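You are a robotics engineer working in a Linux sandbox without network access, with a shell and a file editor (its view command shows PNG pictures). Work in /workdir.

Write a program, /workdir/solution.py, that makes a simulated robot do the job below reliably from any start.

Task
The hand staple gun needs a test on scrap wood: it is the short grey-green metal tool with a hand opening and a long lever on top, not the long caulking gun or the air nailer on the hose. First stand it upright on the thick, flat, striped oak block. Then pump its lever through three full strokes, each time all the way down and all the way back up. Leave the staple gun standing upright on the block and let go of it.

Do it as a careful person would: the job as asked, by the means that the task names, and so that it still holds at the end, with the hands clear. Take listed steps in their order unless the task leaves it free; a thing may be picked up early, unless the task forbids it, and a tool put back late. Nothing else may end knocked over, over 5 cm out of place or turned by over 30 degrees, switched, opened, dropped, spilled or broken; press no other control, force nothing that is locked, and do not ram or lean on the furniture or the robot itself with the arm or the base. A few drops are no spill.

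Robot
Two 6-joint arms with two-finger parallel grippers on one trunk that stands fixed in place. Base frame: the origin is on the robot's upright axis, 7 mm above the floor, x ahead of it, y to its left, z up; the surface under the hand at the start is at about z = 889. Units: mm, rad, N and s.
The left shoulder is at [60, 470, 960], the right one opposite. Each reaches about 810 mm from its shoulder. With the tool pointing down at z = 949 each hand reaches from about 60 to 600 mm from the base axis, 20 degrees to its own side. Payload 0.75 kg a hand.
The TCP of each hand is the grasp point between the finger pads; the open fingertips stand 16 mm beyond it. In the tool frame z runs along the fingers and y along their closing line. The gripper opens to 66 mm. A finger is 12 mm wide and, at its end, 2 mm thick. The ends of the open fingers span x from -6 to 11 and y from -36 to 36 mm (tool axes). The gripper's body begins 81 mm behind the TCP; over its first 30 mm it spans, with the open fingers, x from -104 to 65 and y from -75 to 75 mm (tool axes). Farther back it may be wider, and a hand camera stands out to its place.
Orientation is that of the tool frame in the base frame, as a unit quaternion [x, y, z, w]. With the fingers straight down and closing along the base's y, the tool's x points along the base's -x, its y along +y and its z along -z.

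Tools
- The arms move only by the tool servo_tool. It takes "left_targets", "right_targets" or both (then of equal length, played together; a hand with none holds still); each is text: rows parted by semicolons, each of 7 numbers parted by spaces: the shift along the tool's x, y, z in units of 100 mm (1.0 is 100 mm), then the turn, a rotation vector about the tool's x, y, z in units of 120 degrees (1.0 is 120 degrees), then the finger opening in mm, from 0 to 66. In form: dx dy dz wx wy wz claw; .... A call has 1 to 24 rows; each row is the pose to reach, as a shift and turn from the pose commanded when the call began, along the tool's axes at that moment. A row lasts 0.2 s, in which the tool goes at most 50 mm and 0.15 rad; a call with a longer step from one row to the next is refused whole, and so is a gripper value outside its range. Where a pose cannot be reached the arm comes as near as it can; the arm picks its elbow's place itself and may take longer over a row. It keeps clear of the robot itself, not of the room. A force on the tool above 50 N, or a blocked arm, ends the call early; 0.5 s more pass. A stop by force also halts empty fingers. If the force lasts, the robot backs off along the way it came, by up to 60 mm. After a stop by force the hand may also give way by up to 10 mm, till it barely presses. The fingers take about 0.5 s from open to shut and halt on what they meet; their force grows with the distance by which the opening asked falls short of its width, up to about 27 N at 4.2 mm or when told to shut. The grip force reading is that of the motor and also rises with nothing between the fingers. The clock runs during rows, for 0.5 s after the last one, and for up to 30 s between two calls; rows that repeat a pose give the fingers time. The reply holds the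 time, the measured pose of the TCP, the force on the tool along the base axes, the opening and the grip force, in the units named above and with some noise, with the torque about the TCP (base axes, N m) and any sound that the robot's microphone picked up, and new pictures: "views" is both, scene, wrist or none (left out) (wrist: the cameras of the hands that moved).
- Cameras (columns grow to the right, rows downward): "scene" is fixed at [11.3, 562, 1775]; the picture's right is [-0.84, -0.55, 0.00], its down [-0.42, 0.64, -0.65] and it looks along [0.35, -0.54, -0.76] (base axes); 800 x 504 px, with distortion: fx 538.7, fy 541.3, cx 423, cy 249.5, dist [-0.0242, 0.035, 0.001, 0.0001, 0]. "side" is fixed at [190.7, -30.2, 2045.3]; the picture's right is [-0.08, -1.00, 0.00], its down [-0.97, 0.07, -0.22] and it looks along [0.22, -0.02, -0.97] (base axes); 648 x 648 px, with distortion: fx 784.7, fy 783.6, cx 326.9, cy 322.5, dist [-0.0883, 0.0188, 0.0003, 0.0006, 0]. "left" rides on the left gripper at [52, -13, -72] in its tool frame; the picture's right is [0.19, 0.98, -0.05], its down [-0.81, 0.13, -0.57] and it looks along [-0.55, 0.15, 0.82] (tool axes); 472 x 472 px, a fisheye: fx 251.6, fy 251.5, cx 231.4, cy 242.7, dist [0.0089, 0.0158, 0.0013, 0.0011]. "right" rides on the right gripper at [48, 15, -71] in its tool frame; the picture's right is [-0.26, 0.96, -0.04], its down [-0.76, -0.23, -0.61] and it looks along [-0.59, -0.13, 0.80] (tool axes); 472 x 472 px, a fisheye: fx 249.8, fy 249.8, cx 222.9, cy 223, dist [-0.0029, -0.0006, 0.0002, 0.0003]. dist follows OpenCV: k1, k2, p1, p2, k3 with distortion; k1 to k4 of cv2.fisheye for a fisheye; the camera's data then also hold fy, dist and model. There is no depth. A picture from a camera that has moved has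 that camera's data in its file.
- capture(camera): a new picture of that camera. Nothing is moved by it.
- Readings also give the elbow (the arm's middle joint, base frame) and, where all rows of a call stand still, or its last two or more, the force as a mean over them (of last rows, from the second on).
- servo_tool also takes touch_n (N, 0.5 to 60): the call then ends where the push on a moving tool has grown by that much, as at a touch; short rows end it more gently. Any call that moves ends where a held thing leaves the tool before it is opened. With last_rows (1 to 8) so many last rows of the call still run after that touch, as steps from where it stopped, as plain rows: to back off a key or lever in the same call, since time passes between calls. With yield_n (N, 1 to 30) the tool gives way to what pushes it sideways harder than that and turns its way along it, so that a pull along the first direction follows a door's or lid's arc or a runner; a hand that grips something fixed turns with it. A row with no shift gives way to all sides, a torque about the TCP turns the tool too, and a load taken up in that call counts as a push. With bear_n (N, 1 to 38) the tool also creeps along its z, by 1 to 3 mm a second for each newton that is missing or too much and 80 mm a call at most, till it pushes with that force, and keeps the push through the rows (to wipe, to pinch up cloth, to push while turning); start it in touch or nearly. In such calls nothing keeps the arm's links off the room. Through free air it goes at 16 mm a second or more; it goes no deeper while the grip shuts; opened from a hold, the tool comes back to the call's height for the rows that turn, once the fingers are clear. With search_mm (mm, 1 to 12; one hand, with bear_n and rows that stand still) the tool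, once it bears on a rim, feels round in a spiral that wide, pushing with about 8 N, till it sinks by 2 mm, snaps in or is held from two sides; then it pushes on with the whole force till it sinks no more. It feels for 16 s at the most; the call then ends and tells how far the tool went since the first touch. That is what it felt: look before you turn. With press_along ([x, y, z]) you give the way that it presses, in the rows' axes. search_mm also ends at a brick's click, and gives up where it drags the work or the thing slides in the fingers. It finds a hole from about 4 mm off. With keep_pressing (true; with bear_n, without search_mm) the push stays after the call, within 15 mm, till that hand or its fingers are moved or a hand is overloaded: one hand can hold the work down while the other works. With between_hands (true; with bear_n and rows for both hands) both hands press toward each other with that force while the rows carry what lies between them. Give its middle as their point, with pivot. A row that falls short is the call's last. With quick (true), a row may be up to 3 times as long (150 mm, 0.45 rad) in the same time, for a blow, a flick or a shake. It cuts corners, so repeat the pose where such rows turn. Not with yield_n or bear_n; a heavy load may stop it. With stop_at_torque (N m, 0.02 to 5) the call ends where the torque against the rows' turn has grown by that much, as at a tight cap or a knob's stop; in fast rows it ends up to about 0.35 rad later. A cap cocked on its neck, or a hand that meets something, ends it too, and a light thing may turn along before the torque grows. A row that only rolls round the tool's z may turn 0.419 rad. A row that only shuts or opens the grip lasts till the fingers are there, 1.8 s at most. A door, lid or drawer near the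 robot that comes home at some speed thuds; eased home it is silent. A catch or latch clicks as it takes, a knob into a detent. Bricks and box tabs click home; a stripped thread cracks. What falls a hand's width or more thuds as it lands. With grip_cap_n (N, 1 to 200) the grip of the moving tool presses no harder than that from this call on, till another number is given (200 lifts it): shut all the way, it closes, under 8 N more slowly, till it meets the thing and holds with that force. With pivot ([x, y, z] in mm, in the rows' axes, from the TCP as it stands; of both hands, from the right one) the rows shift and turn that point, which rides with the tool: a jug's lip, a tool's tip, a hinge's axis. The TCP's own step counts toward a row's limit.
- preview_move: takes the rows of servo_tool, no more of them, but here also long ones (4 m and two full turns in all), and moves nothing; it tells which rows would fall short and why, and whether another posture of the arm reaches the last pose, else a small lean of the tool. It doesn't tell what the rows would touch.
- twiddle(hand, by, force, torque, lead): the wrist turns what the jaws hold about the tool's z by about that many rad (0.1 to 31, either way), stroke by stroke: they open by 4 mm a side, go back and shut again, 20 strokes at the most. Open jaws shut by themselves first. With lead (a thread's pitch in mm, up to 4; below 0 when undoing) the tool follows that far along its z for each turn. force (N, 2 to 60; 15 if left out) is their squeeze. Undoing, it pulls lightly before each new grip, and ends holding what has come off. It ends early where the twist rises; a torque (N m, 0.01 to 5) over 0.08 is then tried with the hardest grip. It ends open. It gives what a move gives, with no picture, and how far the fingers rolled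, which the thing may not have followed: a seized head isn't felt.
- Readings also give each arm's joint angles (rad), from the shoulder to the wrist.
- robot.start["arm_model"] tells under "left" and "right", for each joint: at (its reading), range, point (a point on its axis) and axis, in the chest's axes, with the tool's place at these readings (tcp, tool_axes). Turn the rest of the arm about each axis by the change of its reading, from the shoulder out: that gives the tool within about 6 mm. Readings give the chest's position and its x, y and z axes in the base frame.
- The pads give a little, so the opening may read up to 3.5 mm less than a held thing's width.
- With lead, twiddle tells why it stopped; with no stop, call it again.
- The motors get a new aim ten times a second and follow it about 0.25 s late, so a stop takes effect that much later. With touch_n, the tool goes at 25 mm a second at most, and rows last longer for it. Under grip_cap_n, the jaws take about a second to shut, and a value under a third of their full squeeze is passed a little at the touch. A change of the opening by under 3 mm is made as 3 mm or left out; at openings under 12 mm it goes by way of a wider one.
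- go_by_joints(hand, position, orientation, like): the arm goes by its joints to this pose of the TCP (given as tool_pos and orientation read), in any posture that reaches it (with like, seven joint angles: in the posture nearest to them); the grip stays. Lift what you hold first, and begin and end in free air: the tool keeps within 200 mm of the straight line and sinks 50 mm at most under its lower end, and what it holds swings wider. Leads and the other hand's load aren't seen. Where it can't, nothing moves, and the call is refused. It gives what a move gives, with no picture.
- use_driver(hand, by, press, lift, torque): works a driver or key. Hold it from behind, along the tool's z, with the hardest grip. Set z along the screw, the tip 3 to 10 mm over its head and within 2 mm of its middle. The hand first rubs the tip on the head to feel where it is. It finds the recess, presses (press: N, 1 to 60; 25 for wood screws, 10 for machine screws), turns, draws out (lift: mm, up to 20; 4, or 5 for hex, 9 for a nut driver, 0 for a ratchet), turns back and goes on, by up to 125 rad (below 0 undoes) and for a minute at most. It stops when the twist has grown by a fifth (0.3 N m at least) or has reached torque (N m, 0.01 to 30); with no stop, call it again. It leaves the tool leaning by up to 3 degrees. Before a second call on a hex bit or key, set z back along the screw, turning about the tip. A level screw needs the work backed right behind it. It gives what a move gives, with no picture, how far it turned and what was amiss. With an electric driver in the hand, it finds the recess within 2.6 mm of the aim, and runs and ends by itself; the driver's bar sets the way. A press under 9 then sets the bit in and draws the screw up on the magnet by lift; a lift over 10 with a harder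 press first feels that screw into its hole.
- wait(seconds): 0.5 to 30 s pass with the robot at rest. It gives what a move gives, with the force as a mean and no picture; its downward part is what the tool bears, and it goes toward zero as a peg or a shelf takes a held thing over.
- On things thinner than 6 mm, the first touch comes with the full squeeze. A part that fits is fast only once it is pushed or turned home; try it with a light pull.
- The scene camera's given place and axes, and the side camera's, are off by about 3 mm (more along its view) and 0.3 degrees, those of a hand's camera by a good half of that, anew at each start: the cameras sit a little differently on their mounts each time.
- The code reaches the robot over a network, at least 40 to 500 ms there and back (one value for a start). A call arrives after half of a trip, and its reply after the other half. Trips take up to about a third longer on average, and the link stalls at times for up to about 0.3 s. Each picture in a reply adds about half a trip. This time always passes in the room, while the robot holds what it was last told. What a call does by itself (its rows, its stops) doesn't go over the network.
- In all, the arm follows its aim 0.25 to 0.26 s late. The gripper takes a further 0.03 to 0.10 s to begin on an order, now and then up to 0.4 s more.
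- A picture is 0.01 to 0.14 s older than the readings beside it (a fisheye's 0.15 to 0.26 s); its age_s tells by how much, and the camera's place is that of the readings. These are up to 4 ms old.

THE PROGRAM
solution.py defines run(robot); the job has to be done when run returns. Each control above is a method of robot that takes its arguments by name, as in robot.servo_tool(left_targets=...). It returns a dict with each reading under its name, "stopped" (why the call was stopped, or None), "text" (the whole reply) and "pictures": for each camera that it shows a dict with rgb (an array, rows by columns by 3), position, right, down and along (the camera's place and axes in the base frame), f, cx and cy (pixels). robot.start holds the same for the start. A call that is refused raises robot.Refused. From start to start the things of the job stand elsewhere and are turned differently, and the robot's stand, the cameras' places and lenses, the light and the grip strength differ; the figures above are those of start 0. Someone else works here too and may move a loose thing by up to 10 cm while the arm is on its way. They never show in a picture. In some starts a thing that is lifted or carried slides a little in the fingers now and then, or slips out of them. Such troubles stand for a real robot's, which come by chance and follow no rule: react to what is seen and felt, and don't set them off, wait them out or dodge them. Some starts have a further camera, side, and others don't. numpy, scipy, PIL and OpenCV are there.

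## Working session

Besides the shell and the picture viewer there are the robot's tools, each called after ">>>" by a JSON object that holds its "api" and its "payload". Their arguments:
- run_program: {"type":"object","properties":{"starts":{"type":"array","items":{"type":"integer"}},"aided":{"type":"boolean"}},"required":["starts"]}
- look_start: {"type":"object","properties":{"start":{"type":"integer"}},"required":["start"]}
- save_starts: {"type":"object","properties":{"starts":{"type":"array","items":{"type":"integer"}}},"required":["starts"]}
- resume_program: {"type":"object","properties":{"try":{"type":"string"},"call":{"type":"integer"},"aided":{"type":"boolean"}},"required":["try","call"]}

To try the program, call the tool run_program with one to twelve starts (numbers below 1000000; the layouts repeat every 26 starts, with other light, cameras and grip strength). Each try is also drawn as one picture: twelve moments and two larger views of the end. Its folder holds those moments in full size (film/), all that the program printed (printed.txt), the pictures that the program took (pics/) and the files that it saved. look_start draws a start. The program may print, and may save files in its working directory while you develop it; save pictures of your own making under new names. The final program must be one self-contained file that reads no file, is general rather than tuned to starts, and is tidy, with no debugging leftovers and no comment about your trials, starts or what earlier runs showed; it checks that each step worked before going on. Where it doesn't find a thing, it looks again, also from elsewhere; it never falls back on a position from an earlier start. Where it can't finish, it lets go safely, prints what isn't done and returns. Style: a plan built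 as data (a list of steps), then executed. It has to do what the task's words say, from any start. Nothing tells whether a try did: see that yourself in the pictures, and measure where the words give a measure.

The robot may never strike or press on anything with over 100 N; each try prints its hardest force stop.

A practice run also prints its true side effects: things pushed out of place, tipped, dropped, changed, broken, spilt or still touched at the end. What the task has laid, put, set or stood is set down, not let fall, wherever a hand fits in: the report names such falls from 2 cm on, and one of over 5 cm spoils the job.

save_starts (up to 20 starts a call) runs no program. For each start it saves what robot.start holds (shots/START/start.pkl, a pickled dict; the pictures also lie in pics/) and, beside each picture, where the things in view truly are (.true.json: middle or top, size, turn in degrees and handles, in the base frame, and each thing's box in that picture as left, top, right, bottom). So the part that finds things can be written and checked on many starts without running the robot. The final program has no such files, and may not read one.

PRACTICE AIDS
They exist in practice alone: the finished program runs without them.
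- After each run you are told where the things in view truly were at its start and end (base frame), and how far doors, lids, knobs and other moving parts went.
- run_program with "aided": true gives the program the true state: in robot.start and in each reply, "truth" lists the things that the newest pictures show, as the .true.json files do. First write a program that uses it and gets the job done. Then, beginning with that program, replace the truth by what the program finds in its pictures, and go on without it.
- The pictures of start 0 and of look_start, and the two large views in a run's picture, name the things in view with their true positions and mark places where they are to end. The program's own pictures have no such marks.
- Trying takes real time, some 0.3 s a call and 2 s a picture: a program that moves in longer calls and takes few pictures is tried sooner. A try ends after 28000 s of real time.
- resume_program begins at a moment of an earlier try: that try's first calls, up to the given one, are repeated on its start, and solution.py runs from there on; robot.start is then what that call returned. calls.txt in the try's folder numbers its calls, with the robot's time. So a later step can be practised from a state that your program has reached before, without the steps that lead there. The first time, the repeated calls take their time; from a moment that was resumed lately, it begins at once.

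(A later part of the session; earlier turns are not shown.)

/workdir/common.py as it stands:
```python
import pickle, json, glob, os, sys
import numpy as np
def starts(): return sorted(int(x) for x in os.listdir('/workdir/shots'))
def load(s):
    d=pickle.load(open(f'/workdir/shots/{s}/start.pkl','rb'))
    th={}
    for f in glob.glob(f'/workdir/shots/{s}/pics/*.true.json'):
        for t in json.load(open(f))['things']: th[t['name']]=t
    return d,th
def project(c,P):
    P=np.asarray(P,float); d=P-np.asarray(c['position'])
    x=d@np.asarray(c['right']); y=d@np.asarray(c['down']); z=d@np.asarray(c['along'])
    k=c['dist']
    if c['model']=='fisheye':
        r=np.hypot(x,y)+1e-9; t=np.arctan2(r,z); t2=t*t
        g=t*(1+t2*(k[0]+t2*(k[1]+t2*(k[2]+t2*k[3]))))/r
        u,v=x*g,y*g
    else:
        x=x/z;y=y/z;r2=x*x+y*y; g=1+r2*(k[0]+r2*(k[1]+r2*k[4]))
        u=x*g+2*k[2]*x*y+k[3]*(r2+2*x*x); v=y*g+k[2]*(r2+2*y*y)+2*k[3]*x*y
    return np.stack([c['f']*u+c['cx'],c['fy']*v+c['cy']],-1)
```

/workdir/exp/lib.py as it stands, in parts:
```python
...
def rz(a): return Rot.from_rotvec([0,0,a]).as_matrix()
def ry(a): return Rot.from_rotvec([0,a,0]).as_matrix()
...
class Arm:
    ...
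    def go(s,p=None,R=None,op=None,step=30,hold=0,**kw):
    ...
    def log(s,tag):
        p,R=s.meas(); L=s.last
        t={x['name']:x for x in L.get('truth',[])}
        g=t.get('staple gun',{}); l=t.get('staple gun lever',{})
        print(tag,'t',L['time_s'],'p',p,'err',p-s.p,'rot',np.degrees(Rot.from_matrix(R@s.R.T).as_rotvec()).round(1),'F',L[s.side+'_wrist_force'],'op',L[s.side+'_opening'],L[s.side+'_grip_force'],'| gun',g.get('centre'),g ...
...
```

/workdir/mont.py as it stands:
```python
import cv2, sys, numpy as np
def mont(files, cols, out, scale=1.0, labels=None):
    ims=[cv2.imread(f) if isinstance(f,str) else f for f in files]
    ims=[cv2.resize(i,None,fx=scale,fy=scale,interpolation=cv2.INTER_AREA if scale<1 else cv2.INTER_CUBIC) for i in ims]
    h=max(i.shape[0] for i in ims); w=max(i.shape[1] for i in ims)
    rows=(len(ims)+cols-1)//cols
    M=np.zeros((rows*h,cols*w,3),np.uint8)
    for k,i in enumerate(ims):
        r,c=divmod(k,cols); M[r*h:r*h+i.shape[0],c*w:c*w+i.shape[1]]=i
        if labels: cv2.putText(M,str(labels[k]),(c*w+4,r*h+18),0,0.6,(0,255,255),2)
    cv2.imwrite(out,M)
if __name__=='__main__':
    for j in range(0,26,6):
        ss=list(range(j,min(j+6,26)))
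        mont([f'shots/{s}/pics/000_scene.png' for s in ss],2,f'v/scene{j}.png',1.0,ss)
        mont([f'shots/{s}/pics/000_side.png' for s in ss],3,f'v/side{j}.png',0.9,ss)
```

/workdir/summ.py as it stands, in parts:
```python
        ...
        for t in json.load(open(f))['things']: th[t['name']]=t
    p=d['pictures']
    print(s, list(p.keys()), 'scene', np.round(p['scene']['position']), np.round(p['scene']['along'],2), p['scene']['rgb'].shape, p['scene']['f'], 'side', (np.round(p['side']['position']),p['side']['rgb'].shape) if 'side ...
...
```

View /workdir/v/a.png

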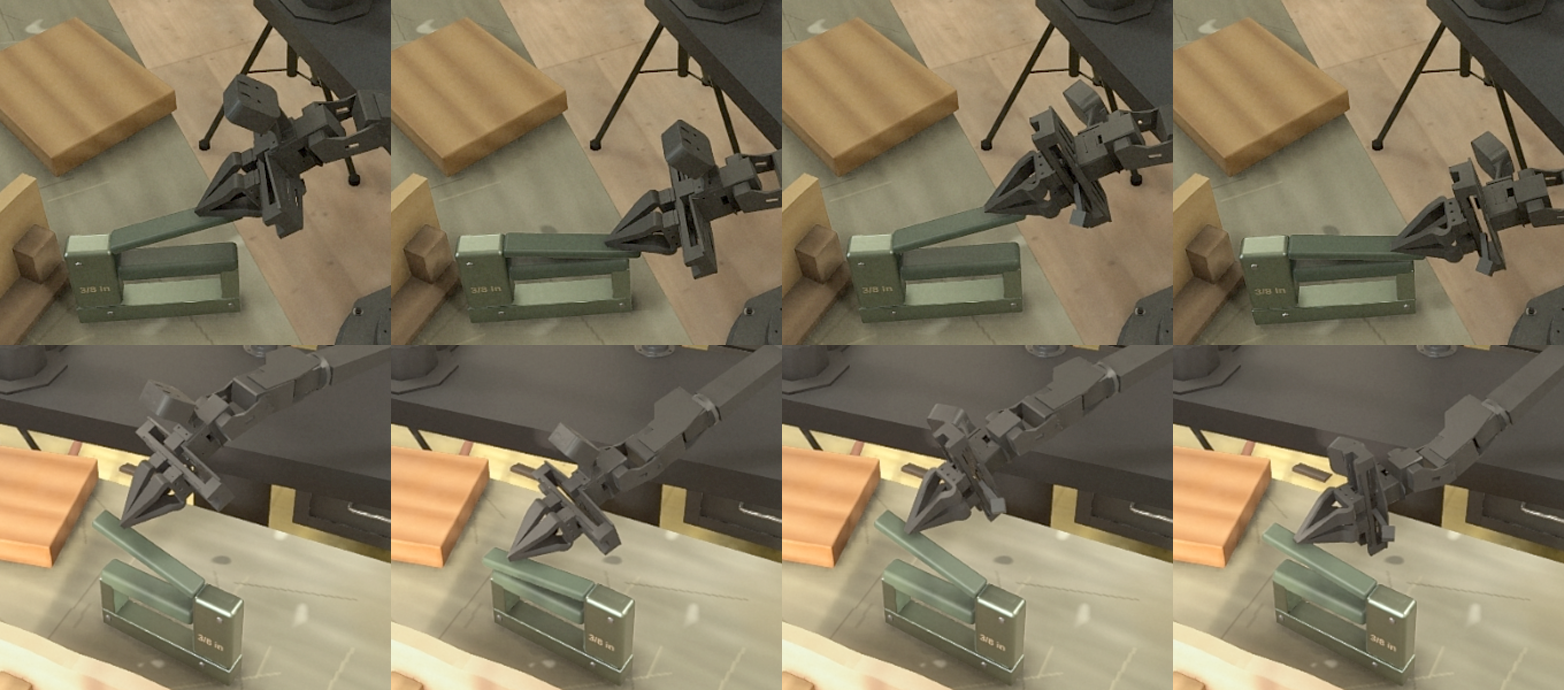

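```bash
cd /workdir
mkdir -p src && cat > src/a_geom.py <<'E'
"""Stand the staple gun on the oak block and pump its lever three times.

The gun, the block and the things near them are found by fitting box models to the edges in the
pictures.  From what is seen a plan is built as a list of steps and then executed.  Every step
checks its own result; where one fails, the robot lets go, looks again and plans anew.

Lengths are in mm and angles in rad.  A pose is a 4 x 4 matrix.
"""
from dataclasses import dataclass, replace
from functools import lru_cache
from itertools import product

import cv2
import numpy as np
from scipy.spatial.transform import Rotation

DEG = np.pi / 180
UP = np.array([0.0, 0.0, 1.0])


# ---------------------------------------------------------------- poses

def turn(axis, angle):
    """Pose (or stack of poses) that turns about the axis 'x', 'y' or 'z'."""
    angle = np.asarray(angle, float)
    i, j = {"x": (1, 2), "y": (2, 0), "z": (0, 1)}[axis]
    pose = np.tile(np.eye(4), angle.shape + (1, 1))
    pose[..., i, i] = pose[..., j, j] = np.cos(angle)
    pose[..., j, i] = np.sin(angle)
    pose[..., i, j] = -np.sin(angle)
    return pose


def shift(x=0.0, y=0.0, z=0.0):
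    """Pose (or stack of poses) that only shifts."""
    offset = np.stack(np.broadcast_arrays(x, y, z), -1)
    pose = np.tile(np.eye(4), offset.shape[:-1] + (1, 1))
    pose[..., :3, 3] = offset
    return pose


def nudged(pose, step):
    """The pose shifted by step[:3] and turned in place by the rotation vector step[3:]."""
    new = pose.copy()
    new[:3, 3] += step[:3]
    new[:3, :3] = cv2.Rodrigues(np.array(step[3:6], float))[0] @ pose[:3, :3]
    return new


def step_between(first, second):
    """The step with which `nudged` makes the second pose of the first."""
    rotation = Rotation.from_matrix(second[:3, :3] @ first[:3, :3].T).as_rotvec()
    return np.r_[second[:3, 3] - first[:3, 3], rotation]


def inverse(pose):
    return np.linalg.inv(pose)


def place(pose, points):
    """Points given in the pose's own frame, in the frame around it."""
    points = np.asarray(points, float)
    if pose.ndim == 2:
        return points @ pose[:3, :3].T + pose[:3, 3]
    return points @ np.swapaxes(pose[..., :3, :3], -1, -2) + pose[..., None, :3, 3]


def length(vectors):
    return np.linalg.norm(vectors, axis=-1)


def unit(vectors):
    return vectors / (length(vectors)[..., None] + 1e-9)


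def wrapped(angle):
    return (angle + np.pi) % (2 * np.pi) - np.pi


def yaw_of(pose):
    return np.arctan2(pose[..., 1, 0], pose[..., 0, 0])


def tilt_of(pose):
    return np.arccos(np.clip(pose[..., 2, 2], -1, 1))


def standing(x, y, z, yaw):
    return shift(x, y, z) @ turn("z", yaw)


# ---------------------------------------------------------------- shapes

def box(x, y, z, rounding=0.5, frame=np.eye(4)):
    """A box between the given bounds as (pose of its middle, half sizes, edge rounding)."""
    bounds = np.array([x, y, z], float)
    return frame @ shift(*bounds.mean(1)), np.ptp(bounds, axis=1) / 2, rounding


class Shape:
    """A solid made of rounded boxes, with sample points along their edges."""

    def __init__(self, boxes, spacing):
        self.boxes = [(inverse(pose), half) for pose, half, _ in boxes]
        rows = []
        for number, (pose, half, rounding) in enumerate(boxes):
            axes, inner = pose[:3, :3].T, half - rounding
            for i, one, other in product(range(3), (-1, 1), (-1, 1)):
                j, k = (i + 1) % 3, (i + 2) % 3
                count = max(1, round(2 * inner[i] / spacing))
                middle = pose[:3, 3] + one * inner[j] * axes[j] + other * inner[k] * axes[k]
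                for along in ((np.arange(count) + 0.5) / count * 2 - 1) * inner[i]:
                    rows.append([*(middle + along * axes[i]), *axes[i], *(one * axes[j]),
                                 *(other * axes[k]), rounding, number])
        rows = np.array(rows)
        self.points, self.tangents, self.face_a, self.face_b = np.split(rows[:, :12], 4, axis=1)
        self.rounding, self.owner = rows[:, 12:13], rows[:, 13]
        self.middle = (self.points.min(0) + self.points.max(0)) / 2

    def distance(self, points):
        """Distance of the points from the solid, below zero inside it."""
        nearest = np.inf
        for to_box, half in self.boxes:
            excess = np.abs(place(to_box, points)) - half
            nearest = np.minimum(nearest, length(np.maximum(excess, 0)) + np.minimum(excess.max(-1), 0))
        return nearest

    def crossed(self, points, rays, owner=-1):
        """Whether the solid lies ahead of each point on its ray, and whether behind it."""
        ahead, behind = np.zeros((2, len(points)), bool)
        for number, (to_box, half) in enumerate(self.boxes):
            start, way = place(to_box, points), rays @ to_box[:3, :3].T + 1e-9
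            first, second = (-half - start) / way, (half - start) / way
            enter, leave = np.minimum(first, second).max(1), np.maximum(first, second).min(1)
            hit = (enter < leave) & (owner != number)
            ahead |= hit & (leave > 0)
            behind |= hit & (enter < 0)
        return ahead, behind

    def edges(self, eye):
        """Edges seen from the eye: points, tangents, outward normals, and which are outline."""
        sight = unit(eye - self.points)
        facing_a, facing_b = (self.face_a * sight).sum(1) > 0, (self.face_b * sight).sum(1) > 0
        rim, corner = facing_a != facing_b, unit(self.face_a + self.face_b)
        across = unit(np.cross(self.tangents, sight))
        across *= np.sign((across * corner).sum(1, keepdims=True))
        normals = np.where(rim[:, None], across, corner)
        points = self.points + self.rounding * normals
        hidden, backed = self.crossed(points + 1.2 * normals, sight, self.owner)
        seen = (facing_a | facing_b) & ~hidden & (np.abs((self.tangents * sight).sum(1)) < 0.93)
        return points[seen], self.tangents[seen], across[seen], (rim & ~backed)[seen]


# The gun's frame: origin under the middle of its base, x toward its head, z up.  All shapes have
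# their usual size here; the size that they have in this room is fitted.
LEVER_TRAVEL = 24 * DEG
BLOCK_HALF = np.array([130.0, 100.0])
BLOCK_HEIGHT = 38.0


def lever_frame(pressed):
    """Frame at the lever's hinge; the lever lies along its -x."""
    return shift(46.8, 0, 109.5) @ turn("y", 18 * DEG - pressed)


@lru_cache(maxsize=None)
def gun_shape(pressed=0.0):
    return Shape([box((-87.5, 87.5), (-15, 15), (0, 25), 1),
                  box((39.5, 87.5), (-15, 15), (21, 115), 3),
                  box((-87.5, -69), (-15, 15), (21, 72), 1),
                  box((-87.5, 36), (-15, 15), (67, 89), 4.5),
                  box((-146, -9), (-12.5, 12.5), (-5, 5), 3, lever_frame(pressed))], 6)


BLOCK = Shape([box((-130, 130), (-100, 100), (0, BLOCK_HEIGHT), 1.5)], 9)
BOARD = Shape([box((-160, 160), (-10, 10), (12, 112))], 9)
CRADLE = Shape([box((-140, 140), (-60, 60), (0, 12))]
               + [box((x - 17, x + 17), (y - 17, y + 17), (10, 61))
                  for x, y in product((-115, 115), (-28, 28))], 9)
E
cat > t_col.py <<'E'
exec(open('src/a_geom.py').read())
from common import *
from mont import mont
np.set_printoptions(suppress=True,precision=2,linewidth=200)
def truthposes(th):
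    g=th['staple gun']; b=th['oak worktop offcut']; s=b['size'][0]/260; z=g['foot_top_z'][0]
    return standing(*g['centre'][:2],z,g['yaw']*DEG),standing(*b['centre'][:2],z,b['yaw']*DEG),s
def mask(c,shape,T,s):
    m=np.zeros(c['rgb'].shape[:2],np.uint8)
    for tb,h in shape.boxes:
        P=place(inverse(tb),np.array(list(product((-1,1),repeat=3)))*h)
        uv=project(c,place(T,P*s)); cv2.fillConvexPoly(m,cv2.convexHull(uv.round().astype(np.int32)),1)
    return m
if __name__=='__main__':
  rows=[]
  for s in starts():
    d,th=load(s)
    if not th: continue
    G,B,sc=truthposes(th)
    for n in ('scene','side'):
        c=d['pictures'][n]; l=np.log(cv2.GaussianBlur(c['rgb'].astype(np.float32),(0,0),1)+10)
        f=np.dstack([l.mean(2),l[...,0]-l[...,1],l[...,1]-l[...,2]])
        g=mask(c,gun_shape(),G,sc); b=mask(c,BLOCK,B,sc); k=lambda n:np.ones((n,n),np.uint8)
        ring=(cv2.dilate(g,k(31))-cv2.dilate(g,k(13)))>0
        gi=f[cv2.erode(g,k(7))>0]
        rows.append([s,*np.median(gi,0),*np.median(f[ring],0),*np.median(f[cv2.erode(b,k(9))>0],0)])
  R=np.array(rows)
  for nm,v in (('gun',R[:,1:4]),('bench',R[:,4:7]),('block',R[:,7:10]),('gun-bench',R[:,1:4]-R[:,4:7]),('block-bench',R[:,7:10]-R[:,4:7])):
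    print(nm); print(np.percentile(v,[0,10,50,90,100],axis=0).T)
E
python3 t_col.py; python3 - <<'E'
from t_col import *
import re
ims=[]
for s,sh,cr in ((13,(710,478,-93),(710,478,-93)),(17,(688,211,-43),(689,199,-82)),(21,(788,293,-44),(763,307,-137)),(22,(796,118,-94),(796,118,-94))):
    d,th=load(s); G,B,sc=truthposes(th); z=G[2,3]
    c=d['pictures']['scene' if s!=22 else 'side']; K=4
    im=cv2.resize(c['rgb'][...,::-1],None,fx=K,fy=K,interpolation=cv2.INTER_CUBIC); im=(255*(im/255.)**0.7).astype('uint8')
    for shape,T in ((BOARD,standing(*sh[:2],z,sh[2]*DEG)),(CRADLE,standing(*cr[:2],z,cr[2]*DEG)),(gun_shape(),G)):
        P,_,_,o=shape.edges(place(inverse(T),c['position'])/sc)
        for (u,v),oo in zip((project(c,place(T,P*sc))+.5)*K,o): cv2.circle(im,(int(u),int(v)),2,(0,255,0) if oo else (255,0,0),-1)
    u,v=(project(c,[*cr[:2],z+40])*K).astype(int); im=cv2.copyMakeBorder(im,400,400,400,400,0)
    ims.append(im[v+80:v+720,u+20:u+780])
mont(ims,2,'v/a.png',0.9)
E
```

```text
gun
[[ 4.03  4.18  4.35  4.61  4.83]
 [-0.16 -0.07 -0.    0.04  0.09]
 [ 0.11  0.15  0.22  0.28  0.37]]
bench
[[ 4.48  4.6   4.74  4.94  5.06]
 [-0.05  0.05  0.15  0.21  0.24]
 [ 0.09  0.16  0.23  0.32  0.45]]
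block
[[4.37 4.65 4.79 4.92 5.05]
 [0.11 0.24 0.31 0.41 0.48]
 [0.28 0.37 0.49 0.67 0.9 ]]
gun-bench
[[-0.75 -0.58 -0.4  -0.11  0.03]
 [-0.21 -0.19 -0.15 -0.11 -0.1 ]
 [-0.15 -0.08 -0.02  0.04  0.11]]
block-bench
[[-0.28 -0.14  0.02  0.17  0.35]
 [ 0.08  0.11  0.18  0.23  0.3 ]
 [ 0.06  0.13  0.25  0.43  0.58]]
```

View /workdir/v/a.png

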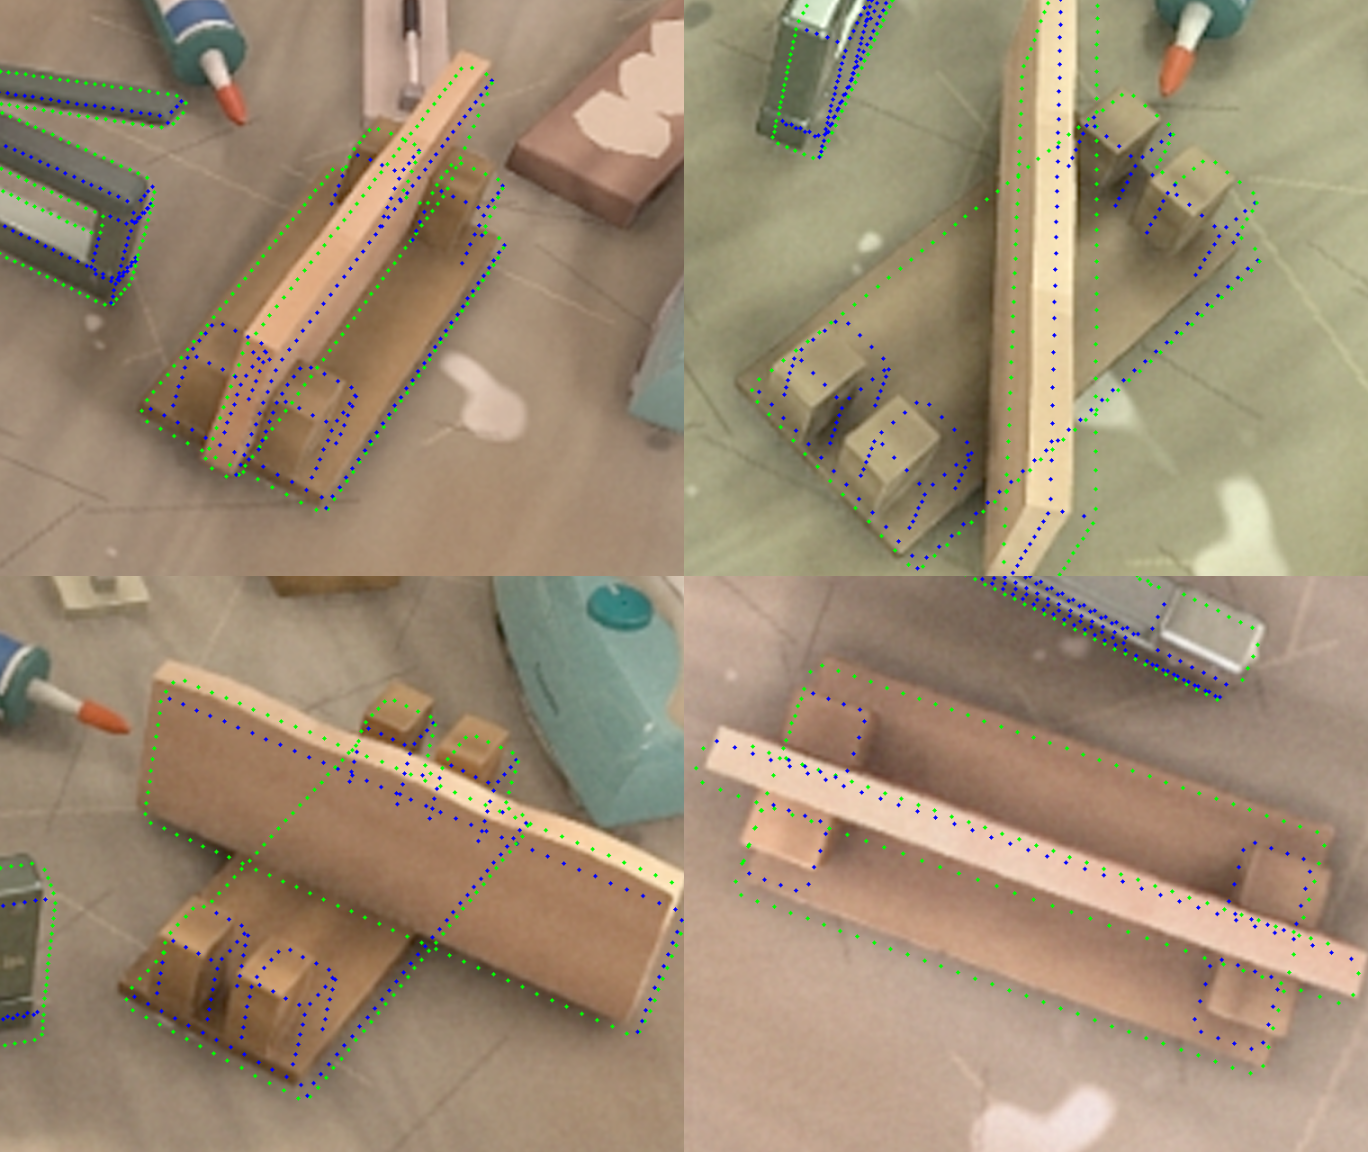

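```bash
cd /workdir
cat > exp/e4.py <<'E'
def run(robot):
    out={'start':robot.start}
    for side,sg in (('left',1),('right',-1)):
        a=Arm(robot,side)
        a.go([320,sg*320,1290],rz(np.radians(-sg*35))@ry(np.radians(180-38)),step=45,hold=1,views='wrist'); a.log(side)
        out[side]=a.last
    pickle.dump(out,open('survey.pkl','wb'))
E
cat exp/lib.py exp/e4.py > solution.py
```

```text
(no output)
```

>>> {"api": "run_program", "payload": {"starts": [3,4,8,9,16,24], "aided": true}}

```text
start 3: the program ran to its end; ended at 5 s after 2 calls; force stops 0; side effects: none; picture: runs/006_start3/film.png
truly, at the start (base frame, mm): staple gun middle [643.0, 203.0, 821.0], turned 96.0 degrees; oak worktop offcut middle [484.0, -78.0, 785.0], turned 17.0 degrees; staple gun lever middle [645.0, 177.0, 893.0], turned to -0.0 degrees (shut 0.0, open 24.0); nozzle cap middle [619.0, 348.0, 792.0], turned -5.0 degrees; nailer safety nose middle [618.0, -180.0, 795.0], slid to -0.0 (shut 0.0, open 8.0)
truly, at the end (base frame, mm): staple gun middle [643.0, 203.0, 821.0], turned 96.0 degrees; oak worktop offcut middle [484.0, -78.0, 785.0], turned 17.0 degrees; staple gun lever middle [645.0, 177.0, 893.0], turned to -0.0 degrees (shut 0.0, open 24.0)
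truly, parts that move: staple gun lever turns from 0 (shut) to 24 (open) degrees: -0 at the start, -0 to -0 on the way, -0 at the end; nailer safety nose slides from 0 (shut) to 8 (open) mm: -0 at the start, -0 to -0 on the way, -0 at the end
left t 2.5 p [ 323.6  317.5 1284.7] err [ 3.6 -2.5 -5.3] rot [ 0.1  1.2 -0. ] F [-0.5, -2.8, -11.8] op 66.0 0.0 | gun [643.0, 203.0, 821.0] 96.0 0 lev -0.0
right t 5.0 p [ 321.6 -322.  1285.2] err [ 1.6 -2.  -4.8] rot [ 0.3  1.  -0. ] F [-0.2, 1.7, -11.3] op 66.0 0.0 | gun [643.0, 203.0, 821.0] 96.0 0 lev -0.0

start 4: the program ran to its end; ended at 6 s after 2 calls; force stops 0; side effects: none; picture: runs/006_start4/film.png
truly, at the start (base frame, mm): staple gun middle [566.0, 46.0, 858.0], turned -48.0 degrees; oak worktop offcut middle [526.0, -169.0, 821.0], turned 84.0 degrees; staple gun lever middle [548.0, 66.0, 932.0], turned to -0.0 degrees (shut 0.0, open 24.0)
truly, at the end (base frame, mm): staple gun middle [566.0, 46.0, 858.0], turned -48.0 degrees; oak worktop offcut middle [526.0, -169.0, 821.0], turned 84.0 degrees; staple gun lever middle [548.0, 66.0, 932.0], turned to -0.0 degrees (shut 0.0, open 24.0)
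truly, parts that move: staple gun lever turns from 0 (shut) to 24 (open) degrees: -0 at the start, -0 to -0 on the way, -0 at the end
left t 2.5 p [ 323.5  321.5 1285.5] err [ 3.5  1.5 -4.5] rot [-0.   1.2  0. ] F [2.8, -4.2, 1.0] op 66.1 0.1 | gun [566.0, 46.0, 858.0] -48.0 0 lev -0.0
right t 5.3 p [ 320.7 -320.2 1286.4] err [ 0.7 -0.2 -3.6] rot [-0.1  0.9  0. ] F [2.5, 4.3, -0.6] op 66.1 0.1 | gun [566.0, 46.0, 858.0] -48.0 0 lev -0.0

start 8: the program ran to its end; ended at 5 s after 2 calls; force stops 0; side effects: none; picture: runs/006_start8/film.png
truly, at the start (base frame, mm): staple gun middle [575.0, 177.0, 879.0], turned 133.0 degrees; oak worktop offcut middle [487.0, -166.0, 842.0], turned -115.0 degrees; staple gun lever middle [593.0, 158.0, 953.0], turned to -0.0 degrees (shut 0.0, open 24.0)
truly, at the end (base frame, mm): staple gun middle [575.0, 177.0, 879.0], turned 133.0 degrees; oak worktop offcut middle [487.0, -166.0, 842.0], turned -115.0 degrees; staple gun lever middle [593.0, 158.0, 953.0], turned to -0.0 degrees (shut 0.0, open 24.0)
truly, parts that move: staple gun lever turns from 0 (shut) to 24 (open) degrees: -0 at the start, -0 to -0 on the way, -0 at the end
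left t 2.5 p [ 321.8  320.2 1283.1] err [ 1.8  0.2 -6.9] rot [0.3 1.1 0.1] F [1.2, -3.1, -0.2] op 66.0 0.0 | gun [575.0, 177.0, 879.0] 133.0 0 lev -0.0
right t 5.2 p [ 321.  -324.5 1286.9] err [ 1.  -4.5 -3.1] rot [ 0.4  0.5 -0.2] F [4.4, 4.5, 11.1] op 66.0 0.1 | gun [575.0, 177.0, 879.0] 133.0 0 lev -0.0

start 9: the program ran to its end; ended at 5 s after 2 calls; force stops 0; side effects: none; picture: runs/006_start9/film.png
truly, at the start (base frame, mm): staple gun middle [698.0, 216.0, 1037.0], turned -23.0 degrees; oak worktop offcut middle [688.0, -214.0, 995.0], turned 106.0 degrees; staple gun lever middle [671.0, 227.0, 1119.0], turned to -0.0 degrees (shut 0.0, open 24.0)
truly, at the end (base frame, mm): staple gun middle [698.0, 216.0, 1037.0], turned -23.0 degrees; oak worktop offcut middle [688.0, -214.0, 995.0], turned 106.0 degrees; staple gun lever middle [671.0, 227.0, 1119.0], turned to -0.0 degrees (shut 0.0, open 24.0)
truly, parts that move: staple gun lever turns from 0 (shut) to 24 (open) degrees: -0 at the start, -0 to -0 on the way, -0 at the end
left t 2.4 p [ 316.9  322.1 1287. ] err [-3.1  2.1 -3. ] rot [0.5 0.8 0.3] F [-4.8, 4.6, -11.1] op 66.0 0.1 | gun [698.0, 216.0, 1037.0] -23.0 0 lev -0.0
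right t 4.9 p [ 317.3 -321.9 1289.2] err [-2.7 -1.9 -0.8] rot [-0.5  0.4 -0.3] F [-6.3, -5.4, -16.0] op 66.0 0.1 | gun [698.0, 216.0, 1037.0] -23.0 0 lev -0.0

start 16: the program ran to its end; ended at 6 s after 2 calls; force stops 0; side effects: none; picture: runs/006_start16/film.png
truly, at the start (base frame, mm): staple gun middle [483.0, 6.0, 1058.0], turned 44.0 degrees; oak worktop offcut middle [510.0, -358.0, 1017.0], turned 7.0 degrees; staple gun lever middle [462.0, -14.0, 1139.0], turned to -0.0 degrees (shut 0.0, open 24.0); caulking gun middle [649.0, 424.0, 1019.0], turned -1.0 degrees; caulking gun rod middle [605.0, 672.0, 1025.0], slid to 0.0 (shut 0.0, open 143.0); nozzle cap middle [595.0, 242.0, 1025.0], turned -1.0 degrees; caulking gun trigger middle [675.0, 534.0, 1016.0], turned to -0.0 degrees (shut 0.0, open 24.0); nailer safety nose middle [693.0, -335.0, 1029.0], slid to -0.0 (shut 0.0, open 9.0); tile wedge middle [468.0, 525.0, 756.0], turned -19.0 degrees; nailer magazine middle [732.0, -477.0, 1039.0], slid to 0.0 (shut 0.0, open 117.0); brad box middle [448.0, 621.0, 764.0], turned -92.0 degrees
truly, at the end (base frame, mm): staple gun middle [483.0, 6.0, 1058.0], turned 44.0 degrees; oak worktop offcut middle [510.0, -358.0, 1017.0], turned 7.0 degrees; staple gun lever middle [462.0, -14.0, 1139.0], turned to -0.0 degrees (shut 0.0, open 24.0); nozzle cap middle [595.0, 242.0, 1025.0], turned -1.0 degrees; caulking gun middle [649.0, 424.0, 1019.0], turned -1.0 degrees
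truly, parts that move: staple gun lever turns from 0 (shut) to 24 (open) degrees: -0 at the start, -0 to -0 on the way, -0 at the end; caulking gun rod slides from 0 (shut) to 143 (open) mm: 0 at the start, 0 to 0 on the way, 0 at the end; caulking gun trigger turns from 0 (shut) to 24 (open) degrees: -0 at the start, -0 to -0 on the way, -0 at the end; nailer safety nose slides from 0 (shut) to 9 (open) mm: -0 at the start, -0 to -0 on the way, -0 at the end; nailer magazine slides from 0 (shut) to 117 (open) mm: 0 at the start, 0 to 0 on the way, 0 at the end
left t 2.6 p [ 317.6  319.4 1285.5] err [-2.4 -0.6 -4.5] rot [1.  0.6 0.2] F [-4.3, 3.5, -10.5] op 66.0 0.2 | gun [483.0, 6.0, 1058.0] 44.0 0 lev -0.0
right t 5.5 p [ 316.7 -318.9 1285.6] err [-3.3  1.1 -4.4] rot [-0.9  0.8 -0.3] F [-1.2, -2.7, -6.9] op 66.0 0.1 | gun [483.0, 6.0, 1058.0] 44.0 0 lev -0.0

start 24: the program ran to its end; ended at 5 s after 2 calls; force stops 0; side effects: none; picture: runs/006_start24/film.png
truly, at the start (base frame, mm): staple gun middle [406.0, 206.0, 976.0], turned -129.0 degrees; oak worktop offcut middle [381.0, -158.0, 935.0], turned 92.0 degrees; staple gun lever middle [424.0, 228.0, 1059.0], turned to -0.0 degrees (shut 0.0, open 24.0); nozzle cap middle [556.0, 451.0, 943.0], turned -9.0 degrees; nailer magazine middle [609.0, -297.0, 957.0], slid to 0.0 (shut 0.0, open 118.0); nailer magazine catch middle [644.0, -369.0, 957.0], slid to -0.0 (shut 0.0, open 3.0); caulking gun middle [636.0, 626.0, 937.0], turned -9.0 degrees
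truly, at the end (base frame, mm): staple gun middle [406.0, 206.0, 976.0], turned -129.0 degrees; oak worktop offcut middle [381.0, -158.0, 935.0], turned 92.0 degrees; staple gun lever middle [424.0, 228.0, 1059.0], turned to -0.0 degrees (shut 0.0, open 24.0); nailer magazine middle [609.0, -297.0, 957.0], slid to 0.0 (shut 0.0, open 118.0); nozzle cap middle [556.0, 451.0, 943.0], turned -9.0 degrees
truly, parts that move: staple gun lever turns from 0 (shut) to 24 (open) degrees: -0 at the start, -0 to -0 on the way, -0 at the end; nailer magazine slides from 0 (shut) to 118 (open) mm: 0 at the start, 0 to 0 on the way, 0 at the end; nailer magazine catch slides from 0 (shut) to 3 (open) mm: -0 at the start, -0 to -0 on the way, -0 at the end
left t 2.4 p [ 318.   321.  1288.3] err [-2.   1.  -1.7] rot [0.5 0.4 0.3] F [-7.2, 5.1, -15.1] op 66.0 0.1 | gun [406.0, 206.0, 976.0] -129.0 0 lev -0.0
right t 4.9 p [ 318.3 -320.  1286.3] err [-1.7  0.  -3.7] rot [-0.6  0.8 -0.3] F [-4.4, -3.5, -10.8] op 66.0 0.1 | gun [406.0, 206.0, 976.0] -129.0 0 lev -0.0
```

```bash
cd /workdir; python3 - <<'E'
from mont import mont
import cv2,glob,pickle
ims=[];lab=[]
for f in sorted(glob.glob('runs/*/survey.pkl')):
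    o=pickle.load(open(f,'rb'))
    for h in ('left','right'): ims.append(o[h]['pictures'][h]['rgb'][...,::-1]); lab.append(f.split('/')[1]+h)
mont(ims,4,'v/a.png',0.75,lab)
E
```

```text
(no output)
```

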